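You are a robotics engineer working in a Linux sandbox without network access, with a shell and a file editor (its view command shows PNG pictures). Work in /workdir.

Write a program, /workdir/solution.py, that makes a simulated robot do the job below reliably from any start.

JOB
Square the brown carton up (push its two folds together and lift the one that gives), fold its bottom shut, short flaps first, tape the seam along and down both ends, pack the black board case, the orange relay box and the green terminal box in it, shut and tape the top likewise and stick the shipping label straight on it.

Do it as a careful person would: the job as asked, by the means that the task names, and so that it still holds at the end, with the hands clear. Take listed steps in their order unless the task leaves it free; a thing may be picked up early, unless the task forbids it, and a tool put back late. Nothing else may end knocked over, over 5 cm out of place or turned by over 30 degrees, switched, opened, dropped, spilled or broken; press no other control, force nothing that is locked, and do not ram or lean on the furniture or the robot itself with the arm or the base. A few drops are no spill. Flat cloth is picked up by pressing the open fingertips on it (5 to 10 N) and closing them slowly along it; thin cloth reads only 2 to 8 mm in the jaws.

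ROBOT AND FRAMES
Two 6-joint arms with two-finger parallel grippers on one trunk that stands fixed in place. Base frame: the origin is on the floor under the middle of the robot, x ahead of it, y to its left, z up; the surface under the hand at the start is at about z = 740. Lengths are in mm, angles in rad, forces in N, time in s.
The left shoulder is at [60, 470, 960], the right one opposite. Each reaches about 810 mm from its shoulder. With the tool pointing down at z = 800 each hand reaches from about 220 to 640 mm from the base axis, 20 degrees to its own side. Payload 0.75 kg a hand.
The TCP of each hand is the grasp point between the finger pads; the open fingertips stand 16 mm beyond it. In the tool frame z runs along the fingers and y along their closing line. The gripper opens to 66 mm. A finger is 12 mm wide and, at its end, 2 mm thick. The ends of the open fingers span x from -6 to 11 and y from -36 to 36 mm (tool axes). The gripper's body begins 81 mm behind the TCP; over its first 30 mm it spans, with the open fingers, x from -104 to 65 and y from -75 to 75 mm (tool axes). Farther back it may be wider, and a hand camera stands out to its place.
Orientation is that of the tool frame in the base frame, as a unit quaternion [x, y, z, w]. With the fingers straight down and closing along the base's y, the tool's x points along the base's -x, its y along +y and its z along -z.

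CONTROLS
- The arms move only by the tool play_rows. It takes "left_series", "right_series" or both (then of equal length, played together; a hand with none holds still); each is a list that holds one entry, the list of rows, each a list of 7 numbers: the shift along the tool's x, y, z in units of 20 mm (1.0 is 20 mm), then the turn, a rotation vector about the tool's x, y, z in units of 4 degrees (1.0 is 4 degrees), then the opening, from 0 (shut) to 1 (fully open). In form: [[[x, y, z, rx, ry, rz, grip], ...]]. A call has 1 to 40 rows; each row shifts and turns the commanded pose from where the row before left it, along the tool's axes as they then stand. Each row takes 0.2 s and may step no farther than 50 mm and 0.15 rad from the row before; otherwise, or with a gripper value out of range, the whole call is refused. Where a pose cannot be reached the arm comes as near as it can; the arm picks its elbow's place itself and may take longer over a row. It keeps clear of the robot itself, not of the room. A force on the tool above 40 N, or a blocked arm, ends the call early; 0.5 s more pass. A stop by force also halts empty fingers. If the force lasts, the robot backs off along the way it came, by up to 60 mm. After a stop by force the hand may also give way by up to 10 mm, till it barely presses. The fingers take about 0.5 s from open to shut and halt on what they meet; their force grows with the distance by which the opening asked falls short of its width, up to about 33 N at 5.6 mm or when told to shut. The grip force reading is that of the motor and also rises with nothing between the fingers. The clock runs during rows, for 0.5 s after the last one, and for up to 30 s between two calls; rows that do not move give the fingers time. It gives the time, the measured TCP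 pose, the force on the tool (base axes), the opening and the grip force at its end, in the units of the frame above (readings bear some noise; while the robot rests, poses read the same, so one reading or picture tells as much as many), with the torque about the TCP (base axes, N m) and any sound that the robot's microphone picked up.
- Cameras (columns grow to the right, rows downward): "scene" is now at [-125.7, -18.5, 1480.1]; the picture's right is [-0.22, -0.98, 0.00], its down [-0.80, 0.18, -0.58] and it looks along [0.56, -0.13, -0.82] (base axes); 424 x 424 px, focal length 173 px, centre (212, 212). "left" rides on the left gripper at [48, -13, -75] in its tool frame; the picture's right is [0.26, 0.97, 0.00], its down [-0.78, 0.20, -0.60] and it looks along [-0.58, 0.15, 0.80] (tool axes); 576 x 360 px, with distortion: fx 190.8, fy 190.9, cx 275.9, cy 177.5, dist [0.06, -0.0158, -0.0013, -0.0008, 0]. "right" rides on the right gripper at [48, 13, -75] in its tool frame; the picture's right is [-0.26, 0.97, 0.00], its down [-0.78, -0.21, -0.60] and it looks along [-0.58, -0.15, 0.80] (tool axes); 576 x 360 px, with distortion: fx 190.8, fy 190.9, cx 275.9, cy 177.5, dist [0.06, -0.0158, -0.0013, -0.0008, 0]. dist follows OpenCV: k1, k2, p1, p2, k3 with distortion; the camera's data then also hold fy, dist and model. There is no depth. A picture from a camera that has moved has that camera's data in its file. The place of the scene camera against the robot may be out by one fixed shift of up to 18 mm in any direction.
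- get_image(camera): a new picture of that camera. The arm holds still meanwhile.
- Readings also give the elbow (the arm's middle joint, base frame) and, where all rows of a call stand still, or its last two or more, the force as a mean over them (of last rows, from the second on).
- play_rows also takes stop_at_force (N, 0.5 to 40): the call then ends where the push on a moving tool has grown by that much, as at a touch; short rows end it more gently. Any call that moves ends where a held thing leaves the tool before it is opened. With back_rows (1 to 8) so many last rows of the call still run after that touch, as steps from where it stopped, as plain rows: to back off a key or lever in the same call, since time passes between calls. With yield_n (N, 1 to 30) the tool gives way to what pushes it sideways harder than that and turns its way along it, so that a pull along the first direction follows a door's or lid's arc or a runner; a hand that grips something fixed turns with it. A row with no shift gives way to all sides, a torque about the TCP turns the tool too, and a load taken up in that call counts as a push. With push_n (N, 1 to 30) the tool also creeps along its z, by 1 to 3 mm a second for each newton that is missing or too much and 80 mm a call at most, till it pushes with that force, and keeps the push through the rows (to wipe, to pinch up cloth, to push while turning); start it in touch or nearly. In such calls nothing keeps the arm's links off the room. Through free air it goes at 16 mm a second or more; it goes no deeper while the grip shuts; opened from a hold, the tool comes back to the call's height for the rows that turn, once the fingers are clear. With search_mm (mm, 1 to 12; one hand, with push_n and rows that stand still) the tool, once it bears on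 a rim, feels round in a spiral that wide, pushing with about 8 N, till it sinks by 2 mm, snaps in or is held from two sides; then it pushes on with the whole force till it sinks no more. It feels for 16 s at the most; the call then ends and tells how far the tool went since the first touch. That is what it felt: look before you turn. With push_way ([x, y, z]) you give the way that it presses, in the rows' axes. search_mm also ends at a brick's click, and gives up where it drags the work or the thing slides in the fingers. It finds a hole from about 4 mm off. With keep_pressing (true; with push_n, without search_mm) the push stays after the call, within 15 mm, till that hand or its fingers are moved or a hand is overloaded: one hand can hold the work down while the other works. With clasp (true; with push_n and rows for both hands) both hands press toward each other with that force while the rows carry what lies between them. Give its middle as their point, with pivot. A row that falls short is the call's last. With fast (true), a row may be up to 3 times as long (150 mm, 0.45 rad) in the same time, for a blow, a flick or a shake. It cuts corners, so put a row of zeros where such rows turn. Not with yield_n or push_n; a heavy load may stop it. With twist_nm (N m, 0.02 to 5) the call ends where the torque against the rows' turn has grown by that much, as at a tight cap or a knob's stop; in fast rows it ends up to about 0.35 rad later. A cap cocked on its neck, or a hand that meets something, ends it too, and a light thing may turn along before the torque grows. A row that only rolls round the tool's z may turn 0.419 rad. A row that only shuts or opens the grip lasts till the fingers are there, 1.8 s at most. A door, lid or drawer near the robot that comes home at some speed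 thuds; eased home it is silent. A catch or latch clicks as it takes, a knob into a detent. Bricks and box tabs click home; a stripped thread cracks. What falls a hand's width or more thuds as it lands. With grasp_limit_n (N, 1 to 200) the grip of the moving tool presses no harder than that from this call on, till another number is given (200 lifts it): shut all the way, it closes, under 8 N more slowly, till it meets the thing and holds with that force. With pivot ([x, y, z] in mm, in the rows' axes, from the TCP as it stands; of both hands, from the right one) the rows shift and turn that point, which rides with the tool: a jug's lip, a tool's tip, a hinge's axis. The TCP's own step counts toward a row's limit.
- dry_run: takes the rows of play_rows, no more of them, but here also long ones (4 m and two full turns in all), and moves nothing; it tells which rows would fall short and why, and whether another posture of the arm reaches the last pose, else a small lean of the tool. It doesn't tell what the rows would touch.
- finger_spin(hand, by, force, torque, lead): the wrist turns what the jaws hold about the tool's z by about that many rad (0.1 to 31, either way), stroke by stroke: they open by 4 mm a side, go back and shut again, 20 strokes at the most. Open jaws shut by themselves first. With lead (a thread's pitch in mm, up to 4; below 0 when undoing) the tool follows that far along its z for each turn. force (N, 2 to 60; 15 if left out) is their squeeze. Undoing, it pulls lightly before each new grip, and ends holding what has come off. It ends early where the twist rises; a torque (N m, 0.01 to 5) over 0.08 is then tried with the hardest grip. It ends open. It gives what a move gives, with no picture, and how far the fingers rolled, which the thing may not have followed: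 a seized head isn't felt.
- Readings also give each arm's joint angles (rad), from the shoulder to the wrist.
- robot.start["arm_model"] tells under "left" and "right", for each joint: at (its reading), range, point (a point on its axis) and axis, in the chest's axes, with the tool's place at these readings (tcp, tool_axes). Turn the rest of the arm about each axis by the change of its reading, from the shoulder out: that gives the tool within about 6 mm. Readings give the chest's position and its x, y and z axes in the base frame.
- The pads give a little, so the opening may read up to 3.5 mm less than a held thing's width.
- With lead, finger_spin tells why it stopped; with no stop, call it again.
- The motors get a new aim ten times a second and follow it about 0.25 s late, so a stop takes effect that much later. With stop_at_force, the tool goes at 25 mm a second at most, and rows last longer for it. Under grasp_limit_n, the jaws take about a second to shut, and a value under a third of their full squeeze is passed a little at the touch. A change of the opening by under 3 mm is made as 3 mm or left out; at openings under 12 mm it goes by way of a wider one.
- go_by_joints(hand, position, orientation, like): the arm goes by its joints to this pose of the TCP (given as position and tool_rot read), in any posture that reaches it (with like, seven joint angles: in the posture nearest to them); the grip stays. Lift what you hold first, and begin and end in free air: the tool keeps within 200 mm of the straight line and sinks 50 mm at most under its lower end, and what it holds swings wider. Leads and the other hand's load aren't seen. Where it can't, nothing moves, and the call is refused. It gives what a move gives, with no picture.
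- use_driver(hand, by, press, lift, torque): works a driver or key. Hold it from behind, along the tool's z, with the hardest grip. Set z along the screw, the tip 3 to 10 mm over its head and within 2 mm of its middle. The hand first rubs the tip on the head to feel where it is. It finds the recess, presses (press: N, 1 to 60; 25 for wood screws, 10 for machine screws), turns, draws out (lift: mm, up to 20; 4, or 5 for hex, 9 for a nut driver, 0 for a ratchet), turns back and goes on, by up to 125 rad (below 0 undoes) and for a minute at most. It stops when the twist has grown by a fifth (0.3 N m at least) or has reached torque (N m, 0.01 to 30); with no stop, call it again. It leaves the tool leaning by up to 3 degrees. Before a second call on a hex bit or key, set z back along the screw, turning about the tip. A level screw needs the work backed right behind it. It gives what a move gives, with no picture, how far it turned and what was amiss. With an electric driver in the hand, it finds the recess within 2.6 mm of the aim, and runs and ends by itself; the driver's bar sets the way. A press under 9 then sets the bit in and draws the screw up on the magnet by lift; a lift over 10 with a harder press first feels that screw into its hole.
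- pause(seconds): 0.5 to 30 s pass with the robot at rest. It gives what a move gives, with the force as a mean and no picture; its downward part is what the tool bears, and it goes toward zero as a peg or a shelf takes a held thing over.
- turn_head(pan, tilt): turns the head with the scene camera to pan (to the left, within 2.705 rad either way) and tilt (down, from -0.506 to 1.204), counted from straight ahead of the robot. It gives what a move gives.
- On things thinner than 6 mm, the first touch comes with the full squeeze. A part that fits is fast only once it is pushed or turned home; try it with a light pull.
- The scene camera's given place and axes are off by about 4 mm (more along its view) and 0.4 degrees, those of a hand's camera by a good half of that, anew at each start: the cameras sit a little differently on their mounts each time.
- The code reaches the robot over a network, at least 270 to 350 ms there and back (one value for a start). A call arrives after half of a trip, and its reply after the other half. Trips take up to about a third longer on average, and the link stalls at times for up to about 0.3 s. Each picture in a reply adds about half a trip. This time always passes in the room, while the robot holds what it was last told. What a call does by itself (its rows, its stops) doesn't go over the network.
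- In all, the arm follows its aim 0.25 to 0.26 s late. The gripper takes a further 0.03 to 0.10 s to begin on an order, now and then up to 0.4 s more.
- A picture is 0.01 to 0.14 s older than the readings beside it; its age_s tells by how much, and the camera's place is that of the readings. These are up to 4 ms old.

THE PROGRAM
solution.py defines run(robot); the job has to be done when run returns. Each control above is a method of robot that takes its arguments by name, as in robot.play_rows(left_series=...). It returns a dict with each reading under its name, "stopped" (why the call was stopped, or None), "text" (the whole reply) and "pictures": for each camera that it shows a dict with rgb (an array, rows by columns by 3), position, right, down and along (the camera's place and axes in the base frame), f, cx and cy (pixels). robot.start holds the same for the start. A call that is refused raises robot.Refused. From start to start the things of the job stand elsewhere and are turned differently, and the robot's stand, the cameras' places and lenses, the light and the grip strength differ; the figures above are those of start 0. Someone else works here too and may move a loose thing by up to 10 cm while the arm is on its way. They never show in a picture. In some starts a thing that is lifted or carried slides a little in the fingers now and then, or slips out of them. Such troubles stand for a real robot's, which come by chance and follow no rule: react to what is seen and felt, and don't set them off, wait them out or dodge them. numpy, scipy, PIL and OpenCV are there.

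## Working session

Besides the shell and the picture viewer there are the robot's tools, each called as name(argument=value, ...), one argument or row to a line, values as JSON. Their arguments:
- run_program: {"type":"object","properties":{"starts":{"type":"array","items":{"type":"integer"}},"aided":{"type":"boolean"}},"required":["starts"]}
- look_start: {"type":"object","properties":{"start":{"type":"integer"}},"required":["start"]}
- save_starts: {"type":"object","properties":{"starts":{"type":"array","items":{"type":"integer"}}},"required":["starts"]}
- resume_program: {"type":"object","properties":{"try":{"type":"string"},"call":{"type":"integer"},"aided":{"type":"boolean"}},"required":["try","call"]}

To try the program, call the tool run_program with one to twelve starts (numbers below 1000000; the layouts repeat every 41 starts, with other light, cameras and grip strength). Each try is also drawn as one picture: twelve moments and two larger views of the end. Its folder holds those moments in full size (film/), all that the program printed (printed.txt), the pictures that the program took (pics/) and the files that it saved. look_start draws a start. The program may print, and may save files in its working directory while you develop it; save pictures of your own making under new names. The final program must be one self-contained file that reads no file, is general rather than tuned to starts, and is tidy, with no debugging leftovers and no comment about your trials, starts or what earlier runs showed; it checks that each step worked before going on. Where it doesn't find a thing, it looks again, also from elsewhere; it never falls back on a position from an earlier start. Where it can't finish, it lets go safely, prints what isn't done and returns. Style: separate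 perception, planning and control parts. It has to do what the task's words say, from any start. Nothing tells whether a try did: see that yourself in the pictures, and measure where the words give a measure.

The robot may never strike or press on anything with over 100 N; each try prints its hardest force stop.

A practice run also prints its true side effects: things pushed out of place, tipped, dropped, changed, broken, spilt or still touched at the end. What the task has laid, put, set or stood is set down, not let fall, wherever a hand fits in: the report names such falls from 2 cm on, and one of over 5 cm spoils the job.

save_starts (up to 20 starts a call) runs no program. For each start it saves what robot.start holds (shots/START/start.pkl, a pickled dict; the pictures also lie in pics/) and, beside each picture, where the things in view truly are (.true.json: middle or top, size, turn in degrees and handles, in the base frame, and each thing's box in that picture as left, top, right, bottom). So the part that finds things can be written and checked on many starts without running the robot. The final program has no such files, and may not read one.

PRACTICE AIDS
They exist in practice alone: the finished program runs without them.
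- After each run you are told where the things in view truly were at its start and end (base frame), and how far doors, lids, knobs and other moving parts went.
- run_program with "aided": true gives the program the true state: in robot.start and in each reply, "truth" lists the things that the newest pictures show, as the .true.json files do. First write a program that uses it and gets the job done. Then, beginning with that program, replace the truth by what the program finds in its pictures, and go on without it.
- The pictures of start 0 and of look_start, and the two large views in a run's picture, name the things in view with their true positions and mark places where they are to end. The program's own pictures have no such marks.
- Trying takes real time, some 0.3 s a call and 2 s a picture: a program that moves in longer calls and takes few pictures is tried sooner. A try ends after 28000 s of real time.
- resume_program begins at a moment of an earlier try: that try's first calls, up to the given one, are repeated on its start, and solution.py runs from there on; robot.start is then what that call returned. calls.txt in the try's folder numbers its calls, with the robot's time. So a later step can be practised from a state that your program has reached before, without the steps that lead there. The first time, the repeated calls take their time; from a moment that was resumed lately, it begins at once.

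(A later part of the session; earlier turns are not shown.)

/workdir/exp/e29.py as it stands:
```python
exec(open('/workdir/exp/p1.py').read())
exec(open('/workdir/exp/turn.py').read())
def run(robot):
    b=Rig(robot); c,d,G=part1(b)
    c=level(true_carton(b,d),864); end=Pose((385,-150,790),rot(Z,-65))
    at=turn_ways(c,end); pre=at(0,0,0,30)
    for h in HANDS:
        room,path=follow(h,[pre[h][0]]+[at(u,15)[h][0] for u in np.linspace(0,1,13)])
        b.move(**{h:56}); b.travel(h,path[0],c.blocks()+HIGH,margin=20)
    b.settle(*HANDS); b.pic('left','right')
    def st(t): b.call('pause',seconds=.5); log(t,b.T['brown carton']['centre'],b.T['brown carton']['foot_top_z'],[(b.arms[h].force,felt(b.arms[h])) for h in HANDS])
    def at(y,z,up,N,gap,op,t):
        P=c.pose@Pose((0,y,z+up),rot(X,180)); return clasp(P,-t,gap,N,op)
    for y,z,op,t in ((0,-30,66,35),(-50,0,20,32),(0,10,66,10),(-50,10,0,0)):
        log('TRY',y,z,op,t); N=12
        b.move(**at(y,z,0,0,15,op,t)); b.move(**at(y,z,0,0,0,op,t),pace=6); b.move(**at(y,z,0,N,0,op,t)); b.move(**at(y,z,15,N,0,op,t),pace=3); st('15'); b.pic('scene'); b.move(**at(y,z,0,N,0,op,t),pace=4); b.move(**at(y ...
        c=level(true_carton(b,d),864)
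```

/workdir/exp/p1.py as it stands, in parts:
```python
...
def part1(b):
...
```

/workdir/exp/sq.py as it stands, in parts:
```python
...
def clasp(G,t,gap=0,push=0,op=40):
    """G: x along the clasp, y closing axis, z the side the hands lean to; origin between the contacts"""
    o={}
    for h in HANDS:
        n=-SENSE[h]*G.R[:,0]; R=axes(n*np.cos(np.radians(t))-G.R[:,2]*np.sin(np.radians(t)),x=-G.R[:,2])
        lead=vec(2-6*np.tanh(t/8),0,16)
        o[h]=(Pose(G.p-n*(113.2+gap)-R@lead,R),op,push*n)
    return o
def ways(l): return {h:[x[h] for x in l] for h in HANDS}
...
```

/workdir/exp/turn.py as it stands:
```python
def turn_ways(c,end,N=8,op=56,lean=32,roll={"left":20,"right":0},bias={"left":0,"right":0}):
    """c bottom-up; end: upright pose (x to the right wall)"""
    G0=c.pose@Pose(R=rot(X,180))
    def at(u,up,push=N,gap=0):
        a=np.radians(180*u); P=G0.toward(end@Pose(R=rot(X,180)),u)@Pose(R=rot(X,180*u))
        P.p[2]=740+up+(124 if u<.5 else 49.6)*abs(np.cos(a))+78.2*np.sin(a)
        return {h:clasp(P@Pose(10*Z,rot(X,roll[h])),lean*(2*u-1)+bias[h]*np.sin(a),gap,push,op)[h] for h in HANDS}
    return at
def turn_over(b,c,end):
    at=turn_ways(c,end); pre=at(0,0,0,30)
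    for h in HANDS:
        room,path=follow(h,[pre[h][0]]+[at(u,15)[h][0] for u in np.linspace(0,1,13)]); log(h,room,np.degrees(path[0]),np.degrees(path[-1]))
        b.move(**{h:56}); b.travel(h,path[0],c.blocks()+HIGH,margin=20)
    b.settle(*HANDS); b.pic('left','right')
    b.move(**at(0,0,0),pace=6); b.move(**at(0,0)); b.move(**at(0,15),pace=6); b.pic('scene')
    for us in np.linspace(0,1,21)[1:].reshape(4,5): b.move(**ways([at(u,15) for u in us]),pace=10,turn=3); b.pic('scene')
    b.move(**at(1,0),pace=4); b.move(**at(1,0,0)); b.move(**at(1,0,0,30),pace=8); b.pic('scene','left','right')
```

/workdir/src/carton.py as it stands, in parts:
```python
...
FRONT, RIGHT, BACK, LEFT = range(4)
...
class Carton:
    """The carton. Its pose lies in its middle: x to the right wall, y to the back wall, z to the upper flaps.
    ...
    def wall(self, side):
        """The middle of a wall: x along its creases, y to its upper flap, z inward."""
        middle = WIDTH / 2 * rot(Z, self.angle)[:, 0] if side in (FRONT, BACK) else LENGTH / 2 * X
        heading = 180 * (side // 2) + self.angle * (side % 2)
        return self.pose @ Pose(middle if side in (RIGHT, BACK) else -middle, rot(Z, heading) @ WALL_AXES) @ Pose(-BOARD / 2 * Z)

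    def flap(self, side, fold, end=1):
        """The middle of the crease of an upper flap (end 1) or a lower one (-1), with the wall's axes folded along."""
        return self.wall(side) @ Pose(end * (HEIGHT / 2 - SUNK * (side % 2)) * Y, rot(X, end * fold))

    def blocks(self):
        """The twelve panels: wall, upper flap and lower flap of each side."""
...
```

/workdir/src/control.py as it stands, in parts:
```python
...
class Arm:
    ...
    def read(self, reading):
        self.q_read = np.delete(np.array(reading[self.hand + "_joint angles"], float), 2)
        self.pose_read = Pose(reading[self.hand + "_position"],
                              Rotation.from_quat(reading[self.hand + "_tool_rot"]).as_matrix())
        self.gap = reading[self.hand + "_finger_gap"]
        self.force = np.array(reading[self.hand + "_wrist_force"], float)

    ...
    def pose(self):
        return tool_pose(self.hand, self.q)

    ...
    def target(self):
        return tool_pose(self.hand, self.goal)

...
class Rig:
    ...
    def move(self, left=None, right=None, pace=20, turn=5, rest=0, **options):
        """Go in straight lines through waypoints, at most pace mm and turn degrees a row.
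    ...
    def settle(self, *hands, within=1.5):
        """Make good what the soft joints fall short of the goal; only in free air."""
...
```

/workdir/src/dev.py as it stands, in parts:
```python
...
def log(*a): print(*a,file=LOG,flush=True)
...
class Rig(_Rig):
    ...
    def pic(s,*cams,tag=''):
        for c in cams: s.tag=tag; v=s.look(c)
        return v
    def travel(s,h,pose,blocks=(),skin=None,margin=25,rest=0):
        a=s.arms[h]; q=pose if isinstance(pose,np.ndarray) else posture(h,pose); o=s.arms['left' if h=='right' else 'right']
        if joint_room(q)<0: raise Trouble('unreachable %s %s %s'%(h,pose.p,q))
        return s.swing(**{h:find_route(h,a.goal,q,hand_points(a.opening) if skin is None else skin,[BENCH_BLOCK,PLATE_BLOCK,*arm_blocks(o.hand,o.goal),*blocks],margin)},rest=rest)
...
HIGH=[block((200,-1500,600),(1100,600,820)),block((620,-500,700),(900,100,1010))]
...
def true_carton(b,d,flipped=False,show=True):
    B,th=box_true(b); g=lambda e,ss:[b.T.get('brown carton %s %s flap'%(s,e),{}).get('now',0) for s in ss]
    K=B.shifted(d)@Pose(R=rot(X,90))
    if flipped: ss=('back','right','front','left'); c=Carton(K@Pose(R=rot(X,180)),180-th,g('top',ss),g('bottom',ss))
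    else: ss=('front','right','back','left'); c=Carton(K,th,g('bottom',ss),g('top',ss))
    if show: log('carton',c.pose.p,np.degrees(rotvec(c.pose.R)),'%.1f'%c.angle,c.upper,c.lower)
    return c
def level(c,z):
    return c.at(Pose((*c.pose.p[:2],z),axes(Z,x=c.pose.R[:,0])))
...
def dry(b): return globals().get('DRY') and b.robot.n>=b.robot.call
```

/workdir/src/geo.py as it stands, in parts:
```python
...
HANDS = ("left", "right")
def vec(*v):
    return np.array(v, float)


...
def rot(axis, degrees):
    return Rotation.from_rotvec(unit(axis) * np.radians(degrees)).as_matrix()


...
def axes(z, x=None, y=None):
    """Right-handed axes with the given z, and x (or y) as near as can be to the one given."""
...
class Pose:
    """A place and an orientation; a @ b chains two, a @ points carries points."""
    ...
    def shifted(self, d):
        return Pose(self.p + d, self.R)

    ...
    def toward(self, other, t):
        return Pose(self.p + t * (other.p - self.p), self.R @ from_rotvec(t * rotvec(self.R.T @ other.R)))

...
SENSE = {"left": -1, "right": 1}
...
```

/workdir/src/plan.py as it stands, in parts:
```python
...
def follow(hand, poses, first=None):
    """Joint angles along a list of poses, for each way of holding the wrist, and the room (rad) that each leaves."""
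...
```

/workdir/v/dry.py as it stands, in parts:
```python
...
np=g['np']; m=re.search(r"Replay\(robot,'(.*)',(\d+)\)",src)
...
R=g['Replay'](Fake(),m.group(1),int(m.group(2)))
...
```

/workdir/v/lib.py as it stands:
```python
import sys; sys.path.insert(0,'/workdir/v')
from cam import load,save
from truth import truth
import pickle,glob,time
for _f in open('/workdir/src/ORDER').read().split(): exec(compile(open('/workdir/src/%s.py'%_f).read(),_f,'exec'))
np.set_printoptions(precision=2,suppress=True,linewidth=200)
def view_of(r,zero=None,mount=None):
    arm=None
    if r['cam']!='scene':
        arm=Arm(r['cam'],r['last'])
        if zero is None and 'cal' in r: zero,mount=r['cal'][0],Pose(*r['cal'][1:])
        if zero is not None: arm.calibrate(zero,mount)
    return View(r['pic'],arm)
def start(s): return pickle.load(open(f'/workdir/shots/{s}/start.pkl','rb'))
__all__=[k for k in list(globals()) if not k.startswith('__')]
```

resume_program(
  try="045_start17",
  call=152,
  aided=true,
)

```text
start 17: the program crashed; ended at 379 s after 0 calls; force stops 0; side effects: none; picture: runs/047_start17/film.png
truly, at the start (base frame, mm): brown carton middle [425.0, -135.0, 742.0], turned -90.0 degrees; black board case middle [479.0, 236.0, 753.0], turned 173.0 degrees; brown carton inside top [383.0, -135.0, 818.0], turned -90.0 degrees; orange relay box middle [367.0, 69.0, 757.0], turned 174.0 degrees; green terminal box middle [341.0, 196.0, 755.0], turned 75.0 degrees; shipping label middle [535.0, 110.0, 815.0], turned -90.0 degrees; brown carton back bottom flap middle [339.0, -285.0, 751.0], turned to 0.0 degrees (shut 90.0, open 0.0); brown carton front bottom flap middle [339.0, -135.0, 742.0], turned to 0.0 degrees (shut 90.0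, open 0.0); brown carton back wall middle [425.0, -285.0, 751.0], turned to 178.0 degrees (shut 90.0, open 0.0); brown carton left bottom flap middle [343.0, -100.0, 748.0], turned to 0.0 degrees (shut 90.0, open 0.0); brown carton left wall middle [425.0, -100.0, 748.0], turned to 2.0 degrees (shut 90.0, open 0.0); brown carton back top flap middle [511.0, -285.0, 751.0], turned to 0.0 degrees (shut 90.0, open 0.0); brown carton front top flap middle [511.0, -135.0, 742.0], turned to 0.0 degrees (shut 90.0, open 0.0); brown carton left top flap middle [507.0, -100.0, 748.0], turned to 0.0 degrees (shut 90.0, open 0.0); label feeder middle [561.0, 110.0, 777.0], turned -90.0 degrees; blue tape gun middle [449.0, -533.0, 769.0], turned 5.0 degrees
truly, at the end (base frame, mm): brown carton middle [307.0, -186.0, 864.0], turned -68.0 degrees; black board case middle [479.0, 236.0, 753.0], turned 173.0 degrees; brown carton inside top [377.0, -157.0, 906.0], turned -68.0 degrees; orange relay box middle [367.0, 69.0, 757.0], turned 174.0 degrees; shipping label middle [535.0, 110.0, 815.0], turned -90.0 degrees; brown carton left wall middle [336.0, -55.0, 864.0], turned to 88.2 degrees (shut 90.0, open 0.0); brown carton right wall middle [421.0, -262.0, 864.0], turned to 88.2 degrees (shut 90.0, open 0.0); brown carton right top flap middle [421.0, -262.0, 782.0], turned to -0.0 degrees (shut 90.0, open 0.0); brown carton left top flap middle [336.0, -55.0, 782.0], turned to 0.0 degrees (shut 90.0, open 0.0); brown carton left bottom flap middle [349.0, -91.0, 908.0], turned to 89.8 degrees (shut 90.0, open 0.0); brown carton right bottom flap middle [407.0, -226.0, 908.0], turned to 89.8 degrees (shut 90.0, open 0.0); brown carton front bottom flap middle [342.0,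 -171.0, 912.0], turned to 90.1 degrees (shut 90.0, open 0.0); brown carton back bottom flap middle [415.0, -146.0, 912.0], turned to 90.1 degrees (shut 90.0, open 0.0); brown carton back wall middle [450.0, -131.0, 864.0], turned to 91.8 degrees (shut 90.0, open 0.0); brown carton back top flap middle [449.0, -132.0, 778.0], turned to 2.0 degrees (shut 90.0, open 0.0); brown carton front top flap middle [306.0, -186.0, 778.0], turned to -0.3 degrees (shut 90.0, open 0.0)
truly, parts that move: brown carton back bottom flap turns from 90 (shut) to 0 (open) degrees: 0 at the start, 0 to 90.1 on the way, 90.1 at the end; brown carton front bottom flap turns from 90 (shut) to 0 (open) degrees: 0 at the start, 0 to 90.1 on the way, 90.1 at the end; brown carton back wall turns from 90 (shut) to 0 (open) degrees: 178 at the start, 91.8 to 178 on the way, 91.8 at the end; brown carton left bottom flap turns from 90 (shut) to 0 (open) degrees: 0 at the start, 0 to 89.8 on the way, 89.8 at the end; brown carton left wall turns from 90 (shut) to 0 (open) degrees: 2 at the start, 2 to 88.2 on the way, 88.2 at the end; brown carton back top flap turns from 90 (shut) to 0 (open) degrees: 0 at the start, 0 to 2 on the way, 2 at the end; brown carton front top flap turns from 90 (shut) to 0 (open) degrees: 0 at the start, -0.3 to 0 on the way, -0.3 at the end; brown carton left top flap turns from 90 (shut) to 0 (open) degrees: 0 at the start, 0 to 0 on the way, 0 at the end
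Traceback (most recent call last):
  File "solution.py", line 943, in run
    def run(robot): _run(Replay(robot,'045_start17',152))
                    ~~~~^^^^^^^^^^^^^^^^^^^^^^^^^^^^^^^^^
  File "solution.py", line 939, in run
    b.move(**at(y,z,0,0,15,op,t)); b.move(**at(y,z,0,0,0,op,t),pace=6); b.move(**at(y,z,0,N,0,op,t)); b.move(**at(y,z,15,N,0,op,t),pace=3); st('15'); b.pic('scene'); b.move(**at(y,z,0,N,0,op,t),pace=4); b.move(**at(y,z,0,0,15,op,t))
    ~~~~~~^^^^^^^^^^^^^^^^^^^^^^^
  File "solution.py", line 355, in move
    raise Trouble("the %s arm cannot reach %s" % (hand, pose.p.round()))
<run_path>.Trouble: the left arm cannot reach [322. -21. 837.]
```

```bash
cd /workdir && ./lg 153 | grep -v pic | sed 's/array//g' | tail -60
```

```text
22:22:02
runs/047_start17
    ~~~~~~^^^^^^^^^^^^^^^^^^^^^^^
  File "solution.py", line 355, in move
    raise Trouble("the %s arm cannot reach %s" % (hand, pose.p.round()))
<run_path>.Trouble: the left arm cannot reach [322. -21. 837.]
```

```bash
cd /workdir && python3 - <<'E'
s=open('exp/e29.py').read()
s=s.replace("return clasp(P,-t,gap,N,op)","return {h:clasp(P@Pose(R=rot(X,20*(h=='left'))),-t,gap,N,op)[h] for h in HANDS}")
s=s.replace("((0,-30,66,35),(-50,0,20,32),(0,10,66,10),(-50,10,0,0))","((0,-28,66,32),(-50,0,20,28),(-50,10,0,5),(0,10,66,10))")
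open('exp/e29.py','w').write(s)
E
./mk exp/e29.py 045_start17 152 && timeout 250 python3 v/dry.py 2>&1| tail -2
```

```text
22:22:10

carton [ 377.2 -156.   864. ] [ -0.    0.  -67.6] 88.2 [90.1 89.8 90.1 89.8] [-0.3 -0.   2.   0. ]
```

resume_program(
  try="045_start17",
  call=152,
  aided=true,
)

```text
start 17: the program ran to its end; ended at 439 s after 32 calls; force stops 0; side effects: none; picture: runs/048_start17/film.png
truly, at the start (base frame, mm): brown carton middle [425.0, -135.0, 742.0], turned -90.0 degrees; black board case middle [479.0, 236.0, 753.0], turned 173.0 degrees; brown carton inside top [383.0, -135.0, 818.0], turned -90.0 degrees; orange relay box middle [367.0, 69.0, 757.0], turned 174.0 degrees; green terminal box middle [341.0, 196.0, 755.0], turned 75.0 degrees; shipping label middle [535.0, 110.0, 815.0], turned -90.0 degrees; brown carton back bottom flap middle [339.0, -285.0, 751.0], turned to 0.0 degrees (shut 90.0, open 0.0); brown carton front bottom flap middle [339.0, -135.0, 742.0], turned to 0.0 degrees (shut 90.0, open 0.0); brown carton back wall middle [425.0, -285.0, 751.0], turned to 178.0 degrees (shut 90.0, open 0.0); brown carton left bottom flap middle [343.0, -100.0, 748.0], turned to 0.0 degrees (shut 90.0, open 0.0); brown carton left wall middle [425.0, -100.0, 748.0], turned to 2.0 degrees (shut 90.0, open 0.0); brown carton back top flap middle [511.0, -285.0, 751.0], turned to 0.0 degrees (shut 90.0, open 0.0); brown carton front top flap middle [511.0, -135.0, 742.0], turned to 0.0 degrees (shut 90.0, open 0.0); brown carton left top flap middle [507.0, -100.0, 748.0], turned to 0.0 degrees (shut 90.0, open 0.0); label feeder middle [561.0, 110.0, 777.0], turned -90.0 degrees; blue tape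 gun middle [449.0, -533.0, 769.0], turned 5.0 degrees
truly, at the end (base frame, mm): brown carton middle [303.0, -182.0, 864.0], turned -64.0 degrees; black board case middle [479.0, 236.0, 753.0], turned 173.0 degrees; brown carton inside top [371.0, -148.0, 906.0], turned -64.0 degrees; orange relay box middle [367.0, 69.0, 757.0], turned 174.0 degrees; green terminal box middle [341.0, 196.0, 755.0], turned 75.0 degrees; shipping label middle [535.0, 110.0, 815.0], turned -90.0 degrees; brown carton left wall middle [323.0, -50.0, 864.0], turned to 88.2 degrees (shut 90.0, open 0.0); brown carton right wall middle [422.0, -250.0, 864.0], turned to 88.2 degrees (shut 90.0, open 0.0); brown carton left bottom flap middle [339.0, -84.0, 908.0], turned to 89.7 degrees (shut 90.0, open 0.0); brown carton right bottom flap middle [406.0, -216.0, 908.0], turned to 89.7 degrees (shut 90.0, open 0.0); brown carton left top flap middle [323.0, -50.0, 782.0], turned to 0.0 degrees (shut 90.0, open 0.0); brown carton right top flap middle [422.0, -250.0, 782.0], turned to -0.0 degrees (shut 90.0, open 0.0); brown carton front bottom flap middle [337.0, -165.0, 912.0], turned to 89.9 degrees (shut 90.0, open 0.0); brown carton back bottom flap middle [408.0, -135.0, 912.0], turned to 89.8 degrees (shut 90.0, open 0.0); brown carton back wall middle [442.0, -118.0, 864.0], turned to 91.8 degrees (shut 90.0, open 0.0); brown carton front top flap middle [303.0, -182.0, 778.0], turned to 0.1 degrees (shut 90.0, open 0.0)
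truly, parts that move: brown carton back bottom flap turns from 90 (shut) to 0 (open) degrees: 0 at the start, 0 to 90.1 on the way, 89.8 at the end; brown carton front bottom flap turns from 90 (shut) to 0 (open) degrees: 0 at the start, 0 to 90.1 on the way, 89.9 at the end; brown carton back wall turns from 90 (shut) to 0 (open) degrees: 178 at the start, 91.8 to 178 on the way, 91.8 at the end; brown carton left bottom flap turns from 90 (shut) to 0 (open) degrees: 0 at the start, 0 to 89.8 on the way, 89.7 at the end; brown carton left wall turns from 90 (shut) to 0 (open) degrees: 2 at the start, 2 to 88.3 on the way, 88.2 at the end; brown carton back top flap turns from 90 (shut) to 0 (open) degrees: 0 at the start, 0 to 2 on the way, 1 at the end; brown carton front top flap turns from 90 (shut) to 0 (open) degrees: 0 at the start, -0.3 to 0.1 on the way, 0.1 at the end; brown carton left top flap turns from 90 (shut) to 0 (open) degrees: 0 at the start, 0 to 0 on the way, 0 at the end
```

```bash
cd /workdir && ./lg 153 | grep -v pic | sed 's/array//g' | tail -60
```

```text
22:23:56
runs/048_start17
#153 L(322 -21 838) e(1 -0 1)0 F(-3 8 4) R(434 -291 839) e(2 -0 1)1 F(1 -1 3) 
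#154 L(328 -33 838) e(2 2 0)0 F(-4 9 3) R(429 -279 839) e(1 -2 1)0 F(10 -1 -8) |carton (307 -188 864) y-67 t90 
#155 L(327 -35 838) e(1 0 1)0 F(-6 16 3) R(430 -278 840) e(3 -1 2)1 F(12 -11 -5) 
#156 L(329 -35 854) e(2 0 2)0 F(-1 4 -8) R(429 -280 853) e(1 -3 0)1 F(12 -10 -6) 
#157 
15 [308.0, -188.0, 864.0] [816.0, 912.0] [(([-1.6, 4.6, -7.8]), ([ 2.8, -9.3, -0.2])), (([ 11.7, -10.6, -6.9]), ([-2.6, 13.4, -3.4]))]
#159 L(328 -35 839) e(1 1 1)0 F(-8 17 6) R(427 -280 838) e(-0 -3 0)0 F(-2 -12 4) 
#160 L(321 -23 840) e(0 -2 3)1 F(4 -9 -6) R(434 -291 838) e(1 -0 1)1 F(-6 0 1) |carton (307 -186 864) y-66 t90 
carton [ 376.3 -153.8 864. ] [ -0. 0. -65.7] 88.2 [90.1 89.8 90. 89.8] [-0.3 -0. 1.3 0. ]
TRY -50 0 20 28
#161 L(272 -42 866) e(1 -1 2)0 F(2 -8 -6) g20.1 R(391 -308 865) e(1 -1 1)0 F(9 0 -7) g20.1 
#162 L(276 -55 864) e(-0 -0 -0)1 F(-4 11 3) g20.1 R(387 -296 866) e(2 -2 1)1 F(9 -2 -6) g20.1 |carton (308 -189 864) y-65 t90 
#163 L(277 -55 863) e(0 -0 -1)1 F(-7 17 3) g20.1 R(386 -296 867) e(2 -2 2)1 F(4 -11 -4) g20.1 
#164 L(277 -55 878) e(1 -0 -1)1 F(-5 9 -9) g20.1 R(386 -297 880) e(1 -3 0)1 F(7 -12 -6) g20.1 
#165 
15 [308.0, -189.0, 864.0] [816.0, 912.0] [(([-4.6, 8. , -7.6]), ([ 0.2, -1.4, 2.3])), (([ 8. , -11.5, -5.9]), ([-4.2, 13.1, -2.1]))]
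#167 L(279 -55 866) e(2 0 1)0 F(-6 17 5) g20.1 R(386 -297 864) e(1 -3 -0)1 F(0 -11 4) g20.1 
#168 L(271 -43 866) e(0 -2 2)1 F(4 -10 -7) g20.1 R(392 -308 866) e(2 -1 2)1 F(-7 2 3) g20.1 |carton (307 -186 864) y-64 t90 
carton [ 375.6 -152.2 864. ] [ -0. 0. -64.5] 88.2 [90. 89.7 90. 89.7] [-0.3 -0. 1.2 0. ]
TRY -50 10 0 5
#169 L(266 -45 869) e(-4 -2 -1)1 F(-2 2 5) R(394 -304 871) e(1 0 1)0 F(-7 1 3) 
#170 L(274 -58 871) e(-2 -2 1)1 F(-5 10 4) R(388 -293 871) e(2 -2 1)1 F(7 -2 -6) |carton (308 -188 864) y-64 t90 
#171 L(273 -59 871) e(-3 -2 1)1 F(-8 18 4) R(388 -292 871) e(2 -2 1)1 F(14 -12 -8) 
#172 L(273 -58 884) e(-3 -2 -2)1 F(-2 3 -11) R(389 -292 886) e(2 -1 1)1 F(13 -12 -8) |carton (309 -189 878) y-64 t90 
#173 
15 [309.0, -188.0, 878.0] [829.0, 927.0] [(([ -2.5, 4.4, -10.9]), ([ 1.7, -2.5, 2.4])), (([ 11.3, -11.5, -6.7]), ([-6. , 11.3, -2.3]))]
#175 L(273 -57 871) e(-3 -1 1)1 F(-8 19 7) R(389 -291 872) e(2 -1 2)1 F(1 -13 4) |carton (309 -188 864) y-63 t90 
#176 L(267 -45 873) e(-2 -3 3)1 F(3 -8 -9) R(394 -305 871) e(2 -1 1)0 F(-2 -0 3) |carton (306 -184 864) y-64 t90 
carton [ 374.6 -150.2 864. ] [ -0. 0. -64.5] 88.2 [90. 89.7 89.9 89.7] [-0.2 -0. 1.2 0. ]
TRY 0 10 66 10
#177 L(311 -20 871) e(-3 -2 1)1 F(2 -6 -8) R(439 -282 871) e(2 -1 1)0 F(-8 -0 4) 
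#178 L(319 -32 870) e(-1 1 0)1 F(-3 9 5) R(433 -269 871) e(2 -1 1)1 F(10 -1 -8) 
#179 L(317 -33 870) e(-3 -1 -0)1 F(-6 14 5) R(432 -269 871) e(2 -1 1)1 F(9 -10 -7) |carton (306 -186 864) y-64 t90 
#180 L(317 -33 883) e(-3 -1 -2)1 F(-2 3 -9) R(432 -269 886) e(2 -1 1)1 F(11 -9 -7) |carton (305 -186 878) y-64 t90 
#181 
15 [305.0, -186.0, 878.0] [829.0, 927.0] [(([ -1.6, 4.5, -10.2]), ([ 6.5, -12.8, 0.4])), (([11.5, -9.7, -6.9]), ([-7.3, 10.5, -1.1]))]
#183 L(317 -32 870) e(-3 -0 0)1 F(-9 17 6) R(433 -267 871) e(2 0 1)0 F(-2 -10 3) |carton (306 -185 864) y-64 t90 
#184 L(311 -21 872) e(-2 -3 2)1 F(4 -8 -8) R(438 -281 870) e(0 0 0)1 F(-7 0 3) |carton (303 -182 864) y-64 t90 
carton [ 371.4 -147.6 864. ] [ -0. 0. -63.9] 88.2 [89.9 89.7 89.8 89.7] [ 0.1 -0. 1. 0. ]
```

```bash
cd /workdir && python3 - <<'E'
s=open('exp/e29.py').read()
s=s.replace("((0,-28,66,32),(-50,0,20,28),(-50,10,0,5),(0,10,66,10))","((0,5,66,24),(0,5,66,17))")
s+="""    def turn(u,up,push=10,gap=0):
        a=np.radians(180*u); P=(c.pose@Pose(R=rot(X,180))).toward(end@Pose(R=rot(X,180)),u)@Pose(R=rot(X,180*u))
        P.p[2]=740+up+(124 if u<.5 else 49.6)*abs(np.cos(a))+78.2*np.sin(a)
        return {h:clasp(P@Pose(-5*Z,rot(X,20*(h=='left'))),np.interp(u,[0,.5,1],[-10,0,32]),gap,push,66)[h] for h in HANDS}
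    at=turn
    b.move(**at(0,0,0,15)); b.move(**at(0,0,0),pace=6); b.move(**at(0,0)); b.move(**at(0,15),pace=6); b.pic('scene')
    for us in np.linspace(0,1,21)[1:].reshape(5,4): b.move(**ways([at(u,15) for u in us]),pace=10,turn=3); b.pic('scene')
    b.move(**at(1,0),pace=4); b.move(**at(1,0,0)); b.move(**at(1,0,0,30),pace=8); b.pic('scene','left','right')
    true_carton(b,d,True)
"""
open('exp/e29.py','w').write(s)
E
./mk exp/e29.py 045_start17 152 && timeout 250 python3 v/dry.py 2>&1| tail -2
```

```text
22:24:27

carton [ 377.2 -156.   864. ] [ 149.6 -100.1   -0. ] 91.8 [ 2.  -0.  -0.3  0. ] [90.1 89.8 90.1 89.8
```

resume_program(
  try="045_start17",
  call=152,
  aided=true,
)

```text
start 17: the program crashed; ended at 442 s after 30 calls; force stops 1, the hardest at 40 N; side effects: sp carton left is still touched; sp carton right top is still touched; picture: runs/049_start17/film.png
truly, at the start (base frame, mm): brown carton middle [425.0, -135.0, 742.0], turned -90.0 degrees; black board case middle [479.0, 236.0, 753.0], turned 173.0 degrees; brown carton inside top [383.0, -135.0, 818.0], turned -90.0 degrees; orange relay box middle [367.0, 69.0, 757.0], turned 174.0 degrees; green terminal box middle [341.0, 196.0, 755.0], turned 75.0 degrees; shipping label middle [535.0, 110.0, 815.0], turned -90.0 degrees; brown carton back bottom flap middle [339.0, -285.0, 751.0], turned to 0.0 degrees (shut 90.0, open 0.0); brown carton front bottom flap middle [339.0, -135.0, 742.0], turned to 0.0 degrees (shut 90.0, open 0.0); brown carton back wall middle [425.0, -285.0, 751.0], turned to 178.0 degrees (shut 90.0, open 0.0); brown carton left bottom flap middle [343.0, -100.0, 748.0], turned to 0.0 degrees (shut 90.0, open 0.0); brown carton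 left wall middle [425.0, -100.0, 748.0], turned to 2.0 degrees (shut 90.0, open 0.0); brown carton back top flap middle [511.0, -285.0, 751.0], turned to 0.0 degrees (shut 90.0, open 0.0); brown carton front top flap middle [511.0, -135.0, 742.0], turned to 0.0 degrees (shut 90.0, open 0.0); brown carton left top flap middle [507.0, -100.0, 748.0], turned to 0.0 degrees (shut 90.0, open 0.0); label feeder middle [561.0, 110.0, 777.0], turned -90.0 degrees; blue tape gun middle [449.0, -533.0, 769.0], turned 5.0 degrees
truly, at the end (base frame, mm): brown carton middle [417.0, -148.0, 790.0], turned -67.0 degrees; black board case middle [479.0, 236.0, 753.0], turned 173.0 degrees; orange relay box middle [373.0, 70.0, 757.0], turned 173.0 degrees; shipping label middle [535.0, 110.0, 815.0], turned -90.0 degrees; brown carton left top flap middle [303.0, -78.0, 873.0], turned to 0.2 degrees (shut 90.0, open 0.0); brown carton left wall middle [303.0, -78.0, 790.0], turned to 88.3 degrees (shut 90.0, open 0.0); brown carton right top flap middle [391.0, -282.0, 873.0], turned to 1.5 degrees (shut 90.0, open 0.0); brown carton right wall middle [391.0, -283.0, 790.0], turned to 88.3 degrees (shut 90.0, open 0.0); brown carton right bottom flap middle [376.0, -249.0, 746.0], turned to 89.7 degrees (shut 90.0, open 0.0); brown carton left bottom flap middle [320.0, -112.0, 746.0], turned to 89.7 degrees (shut 90.0, open 0.0); brown carton front top flap middle [417.0, -148.0, 877.0], turned to -0.6 degrees (shut 90.0, open 0.0); brown carton front bottom flap middle [382.0, -163.0, 742.0], turned to 89.9 degrees (shut 90.0, open 0.0); brown carton back top flap middle [278.0, -212.0, 876.0], turned to 1.0 degrees (shut 90.0, open 0.0); brown carton back wall middle [278.0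, -213.0, 790.0], turned to 91.7 degrees (shut 90.0, open 0.0); blue tape gun middle [449.0, -534.0, 769.0], turned 6.0 degrees; label feeder middle [561.0, 110.0, 777.0], turned -90.0 degrees
truly, parts that move: brown carton back bottom flap turns from 90 (shut) to 0 (open) degrees: 0 at the start, 0 to 90.1 on the way, 89.8 at the end; brown carton front bottom flap turns from 90 (shut) to 0 (open) degrees: 0 at the start, 0 to 90.1 on the way, 89.9 at the end; brown carton back wall turns from 90 (shut) to 0 (open) degrees: 178 at the start, 91.7 to 178 on the way, 91.7 at the end; brown carton left bottom flap turns from 90 (shut) to 0 (open) degrees: 0 at the start, 0 to 89.8 on the way, 89.7 at the end; brown carton left wall turns from 90 (shut) to 0 (open) degrees: 2 at the start, 2 to 88.3 on the way, 88.3 at the end; brown carton back top flap turns from 90 (shut) to 0 (open) degrees: 0 at the start, 0 to 2 on the way, 1 at the end; brown carton front top flap turns from 90 (shut) to 0 (open) degrees: 0 at the start, -0.7 to 0 on the way, -0.6 at the end; brown carton left top flap turns from 90 (shut) to 0 (open) degrees: 0 at the start, 0 to 0.2 on the way, 0.2 at the end
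Traceback (most recent call last):
  File "solution.py", line 952, in run
    def run(robot): _run(Replay(robot,'045_start17',152))
                    ~~~~^^^^^^^^^^^^^^^^^^^^^^^^^^^^^^^^^
  File "solution.py", line 947, in run
    for us in np.linspace(0,1,21)[1:].reshape(5,4): b.move(**ways([at(u,15) for u in us]),pace=10,turn=3); b.pic('scene')
                                                    ~~~~~~^^^^^^^^^^^^^^^^^^^^^^^^^^^^^^^^^^^^^^^^^^^^^^^
  File "solution.py", line 358, in move
    return self.play(paths, rest, **options)
           ~~~~~~~~~^^^^^^^^^^^^^^^^^^^^^^^^
  File "solution.py", line 849, in play
    if not ok and s.strict and 'stop_at_force' not in k and s.n>s.robot.call: raise Trouble('stopped')
                                                                              ^^^^^^^^^^^^^^^^^^^^^^^^
<run_path>.Trouble: stopped
```

```bash
cd /workdir && ./lg 153 | grep -v pic | sed 's/array//g; s/g6[0-9.]* //g' | grep -v '^15\|^#[0-9]* $' | tail -40
```

```text
22:26:20
runs/049_start17
#153 L(321 -22 868) e(-1 -1 -0)1 F(-4 7 4) R(433 -291 868) e(0 0 0)0 F(-3 -0 2) 
#154 L(328 -34 869) e(0 1 0)0 F(-4 9 3) R(429 -278 870) e(1 -1 1)1 F(10 -1 -7) |carton (307 -187 864) y-67 t90 
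#155 L(328 -34 868) e(1 0 0)0 F(-6 16 4) R(428 -278 870) e(1 -1 2)1 F(8 -11 -4) 
#156 L(329 -34 882) e(2 1 -1)1 F(-2 8 -8) R(428 -279 883) e(0 -2 0)1 F(12 -11 -6) 
#159 L(329 -35 871) e(1 -0 2)0 F(-6 15 5) R(427 -280 867) e(0 -3 -1)1 F(2 -12 4) |carton (308 -189 864) y-66 t90 
#160 L(320 -23 870) e(-1 -2 2)1 F(4 -9 -6) R(434 -290 869) e(1 1 1)1 F(-8 1 3) |carton (307 -185 864) y-66 t90 
carton [ 376.3 -152.8 864. ] [ -0. 0. -65.7] 88.2 [90.1 89.8 90. 89.8] [-0.3 -0. 1.3 0. ]
TRY 0 5 66 17
#161 L(315 -21 867) e(-2 -2 1)1 F(-0 -3 4) R(437 -286 867) e(1 -0 1)1 F(-8 -0 3) 
#162 L(323 -34 868) e(-1 -0 1)0 F(-5 10 5) R(432 -273 867) e(2 -1 1)1 F(10 -2 -7) |carton (309 -186 864) y-65 t90 
#163 L(323 -34 867) e(-1 -1 1)0 F(-8 18 3) R(431 -274 867) e(1 -2 1)1 F(11 -12 -7) 
#164 L(323 -34 880) e(-1 -1 -2)1 F(0 1 -11) R(431 -274 881) e(1 -2 -0)1 F(13 -11 -7) |carton (309 -187 875) y-65 t90 
#167 L(323 -32 868) e(-0 1 1)0 F(-10 21 7) R(433 -272 871) e(3 0 5)1 F(-4 -12 10) |carton (310 -185 864) y-65 t90 
#168 L(315 -23 869) e(-3 -3 2)1 F(4 -9 -8) R(438 -286 868) e(2 -0 1)1 F(-3 -1 3) |carton (307 -183 864) y-64 t90 
carton [ 375.6 -149.2 864. ] [ -0. 0. -64.5] 88.2 [90. 89.7 90. 89.7] [-0.7 -0. 1.3 0. ]
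#169 L(311 -20 867) e(-3 -2 2)1 F(1 -3 4) R(440 -280 866) e(1 0 1)1 F(-8 1 4) 
#170 L(318 -32 866) e(-2 -1 1)1 F(-5 9 5) R(435 -268 866) e(3 -1 1)1 F(12 -1 -7) 
#171 L(319 -33 866) e(-2 -2 1)1 F(-7 16 4) R(435 -268 866) e(3 -1 1)1 F(9 -10 -6) 
#172 L(318 -34 881) e(-3 -3 1)1 F(0 0 -10) R(435 -268 880) e(3 -1 1)1 F(14 -8 -8) |carton (308 -185 878) y-64 t90 
#174 L(317 -34 903) e(-5 -2 -0)1 F(-7 12 5) R(434 -268 902) e(2 -1 -0)1 F(3 -10 3) |carton (321 -179 857) y-63 t54 
#176 L(317 -35 868) e(-6 -2 -2)2 F(-8 16 6) R(435 -267 870) e(2 0 2)0 F(3 -10 2) |carton (355 -164 797) y-63 t18 
#178 L(319 -34 839) e(-3 1 -4)2 F(0 0 -13) R(433 -268 845) e(1 1 2)0 F(3 -8 -5) |carton (397 -145 769) y-65 t18 
#180 L(324 -32 837) e(-2 2 -1)1 F(-4 8 -8) R(436 -266 839) e(-0 2 0)0 F(12 -7 -6) |carton (437 -127 784) y-66 t53 
#182 L(327 -44 843) e(-2 -11 39)13 F(1 -2 -1) R(447 -273 834) e(8 -7 29)9 F(-9 -1 3) |carton (417 -148 790) y-67 t90 stopped in row 14 (left hand): the force on the tool 
           ~~~~~~~~~^^^^^^^^^^^^^^^^^^^^^^^^
  File "solution.py", line 849, in play
    if not ok and s.strict and 'stop_at_force' not in k and s.n>s.robot.call: raise Trouble('stopped')
                                                                              ^^^^^^^^^^^^^^^^^^^^^^^^
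<run_path>.Trouble: stopped
```

```bash
cd /workdir/v && timeout 200 python3 lay.py
```

```text
(no output)
```

View /workdir/v/a.png

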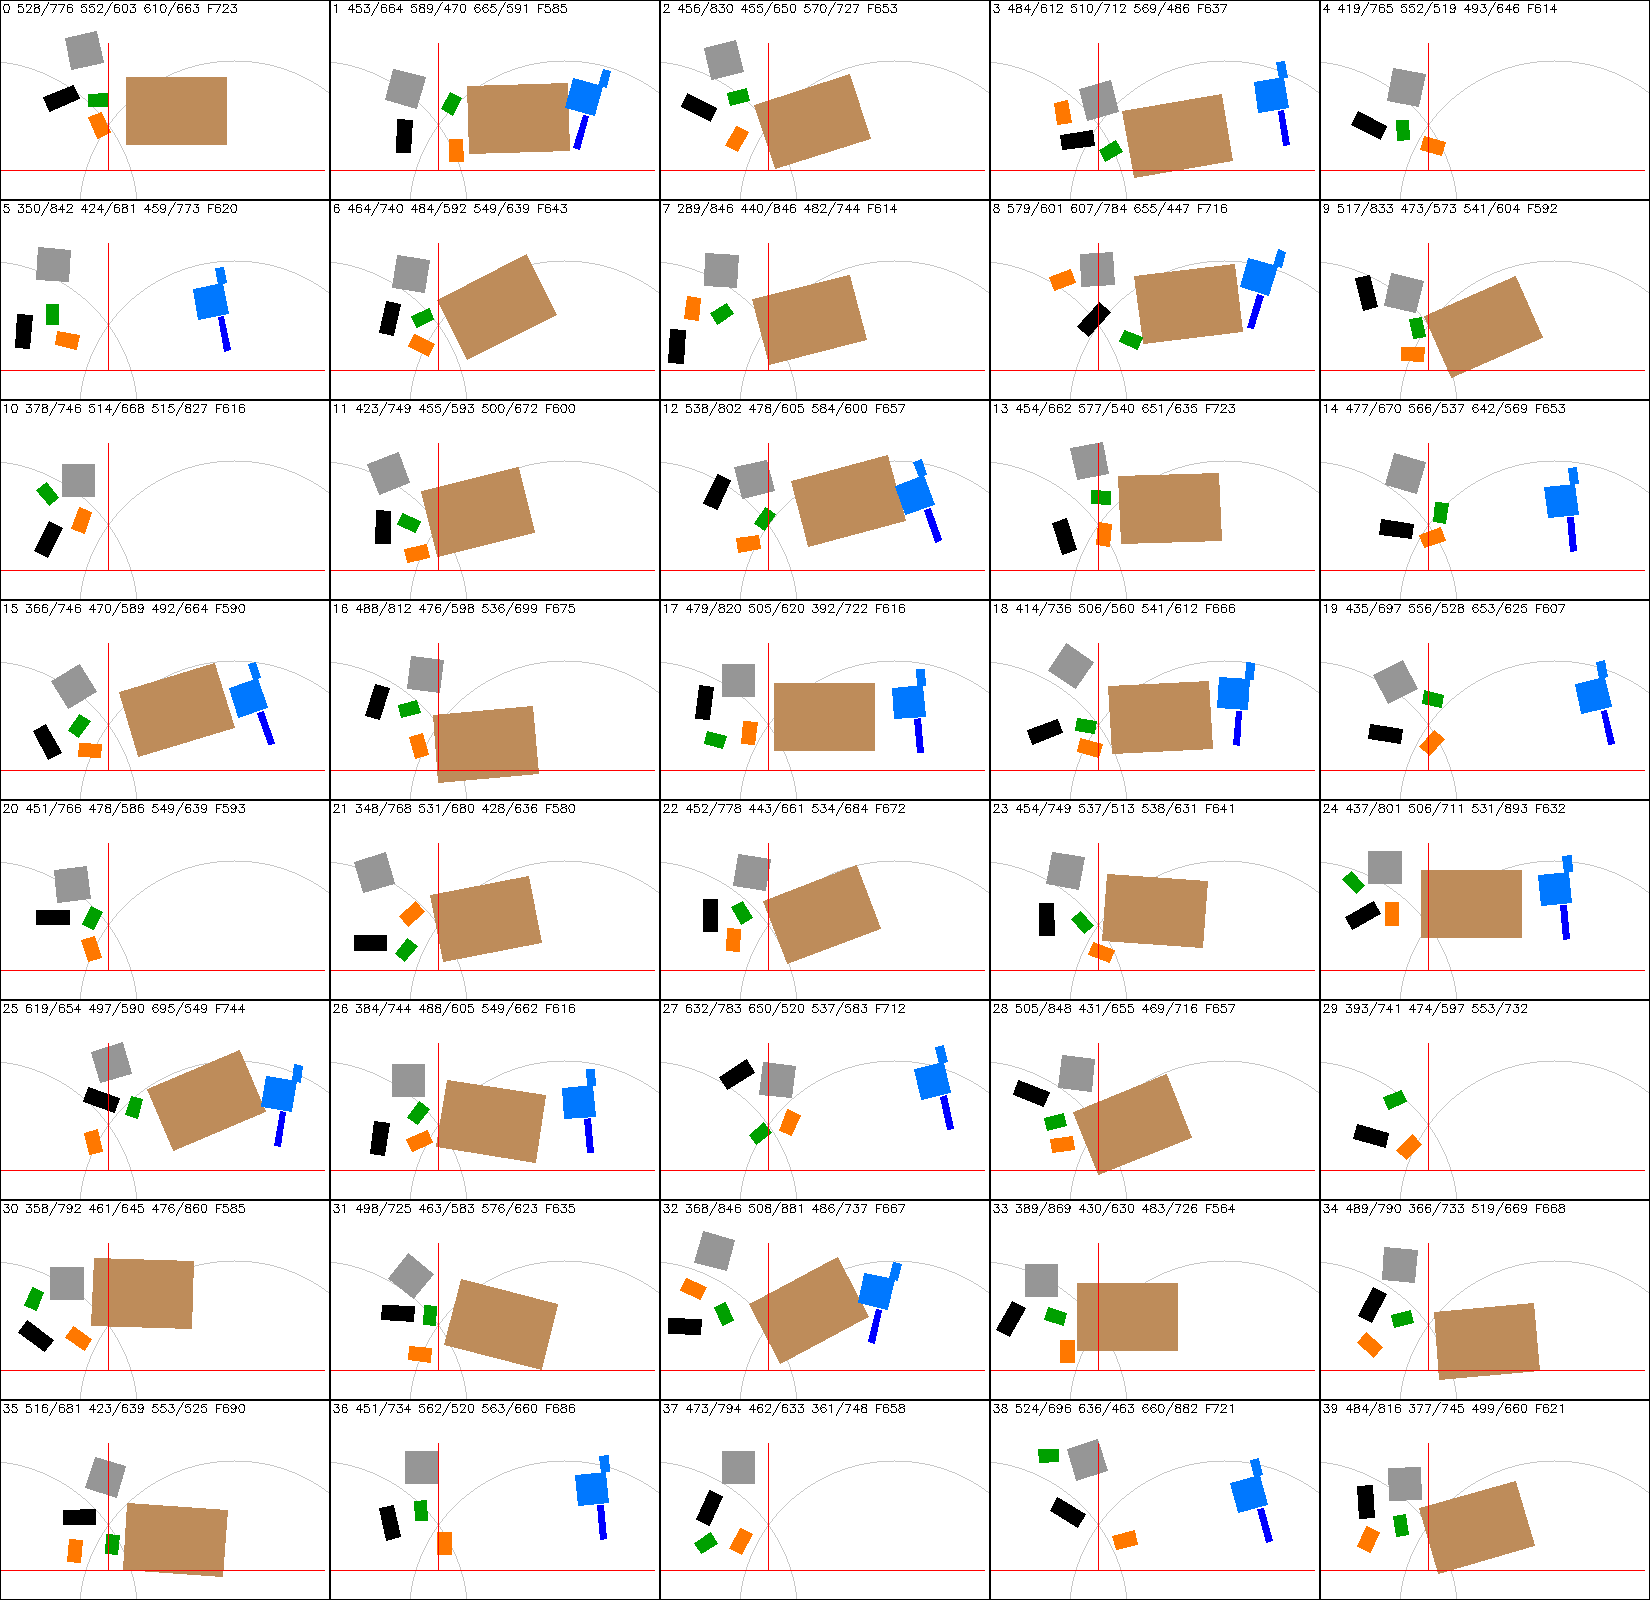

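```bash
cd /workdir && cat > exp/turn.py <<'E'
def turn_ways(c,end,N=10,op=66,lean=14):
    """c bottom-up; end: upright pose (x to the right wall)"""
    G0=c.pose@Pose(R=rot(X,180))
    def at(u,up,push=N,gap=0):
        a=np.radians(180*u); P=G0.toward(end@Pose(R=rot(X,180)),u)@Pose(R=rot(X,180*u))
        P.p[2]=740+up+(124 if u<.5 else 49.6)*abs(np.cos(a))+78.2*np.sin(a)
        return {h:clasp(P@Pose(12*Z,rot(X,20*(h=='left'))),lean*(2*u-1),gap,push,op)[h] for h in HANDS}
    return at
def turn_over(b,c,end):
    at=turn_ways(c,end)
    b.move(**at(0,0,0,15)); b.move(**at(0,0,0),pace=6); b.move(**at(0,0)); b.move(**at(0,15),pace=6); b.pic('scene')
    for us in np.linspace(0,1,21)[1:].reshape(4,5): b.move(**ways([at(u,15) for u in us]),pace=10,turn=3)
    b.move(**at(1,1),pace=4); b.move(**at(1,1,0)); b.move(**at(1,25,0,30),pace=8); b.pic('scene')
def splay(b,c,sides={'left':FRONT,'right':BACK},s=-62,top=60):
    def P(h,f,M=1,off=0):
        side=sides[h]; F=c.flap(side,f); n=c.wall(side).R[:,2]; u=-c.pose.R[:,0]*SENSE[h]
        z=-n*np.tan(np.radians(20))+u*np.tan(np.radians(50 if h=='left' else 25))-Z; R=axes(z,x=-n); k=R.T@-F.R[:,2]
        at=F@vec(s*(F.R[:,0]@c.pose.R[:,0]),60,1.6+off)
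        return Pose(at-R@vec(2+6*np.tanh(4*k[0]),2*np.tanh(4*k[1]),16),R),-F.R[:,2]*M*.52/60*1000*np.clip(-f/12,0,1)
    for h in HANDS:
        room,path=follow(h,[P(h,0,0,14)[0].shifted(40*Z),P(h,0)[0],P(h,-top)[0]]); log(h,room,np.degrees(path[0]),np.degrees(path[-1]))
        b.move(**{h:0}); b.travel(h,path[0],c.blocks()+HIGH,margin=20)
    b.move(**{h:P(h,0,0,14) for h in HANDS},pace=10); b.settle(*HANDS); b.pic('scene')
    for fs in ((0,-12,-24),(-36,-48),(-top,)): b.move(**{h:[P(h,f) for f in fs] for h in HANDS},pace=6)
    b.pic('scene'); b.move(**{h:[P(h,f,M) for f,M in ((-50,.4),(-35,0),(-15,0))] for h in HANDS},pace=6)
    b.move(**{h:b.arms[h].target.shifted(50*Z) for h in HANDS}); b.pic('scene')
E
cat > exp/e30.py <<'E'
exec(open('/workdir/exp/p1.py').read())
exec(open('/workdir/exp/turn.py').read())
PACK=Pose((385,-205,789.6),rot(Z,-65))
def part2(b):
    c,d,G=part1(b)
    c=level(true_carton(b,d),864)
    at=turn_ways(c,Pose((385,-150,790),rot(Z,-65)),8,56,32)
    if not b.robot.n>b.robot.call-9: pass
    for h in HANDS:
        P=clasp(c.pose@Pose(R=rot(X,180))@Pose(10*Z,rot(X,20*(h=='left'))),-32,30,0,56)[h][0]
        room,path=follow(h,[P]+[at(u,15)[h][0] for u in np.linspace(0,1,13)])
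        b.move(**{h:56}); b.travel(h,path[0],c.blocks()+HIGH,margin=20)
    b.settle(*HANDS); b.pic('left','right')
    turn_over(b,c,PACK)
    if dry(b): globals()["true_carton"]=lambda *a,**k:Carton(PACK,90,(0,)*4,(90,)*4)
    c=level(true_carton(b,d,True),789.6)
    splay(b,c)
    c=level(true_carton(b,d,True),789.6)
    return c,d,G
def run(robot):
    b=Rig(robot); part2(b)
E
./mk exp/e30.py 045_start17 152 && timeout 250 python3 v/dry.py 2>&1| tail -5
```

```text
22:30:12
left 0.20423122610388375 [64.4 40.  65.5 30.2 27.9 62.5] [71.7 46.2 67.5 27.7 17.4 67.8]
right 0.39110861081797976 [  36.4   12.8  100.4 -152.6  -46.    -0.1] [  34.9   29.8   87.4 -150.1  -43.2   -4

#178 pic scene 
```

```bash
cd /workdir && sed -i 's/R=axes(z,x=-n); k=R.T@-F.R/R=axes(z,x=-c.pose.R[:,1]); k=R.T@-F.R/' exp/turn.py && ./mk exp/e30.py 045_start17 152 && timeout 250 python3 v/dry.py 2>&1| tail -5
```

```text
22:30:25
left 0.20423122610388375 [64.4 40.  65.5 30.2 27.9 62.5] [71.7 46.2 67.5 27.7 17.4 67.8]
right 0.628957326156158 [36.2 13.4 99.4 27.3 46.5 -0. ] [34.8 30.4 86.2 29.6 43.8 -4.2]

#178 pic scene 
```

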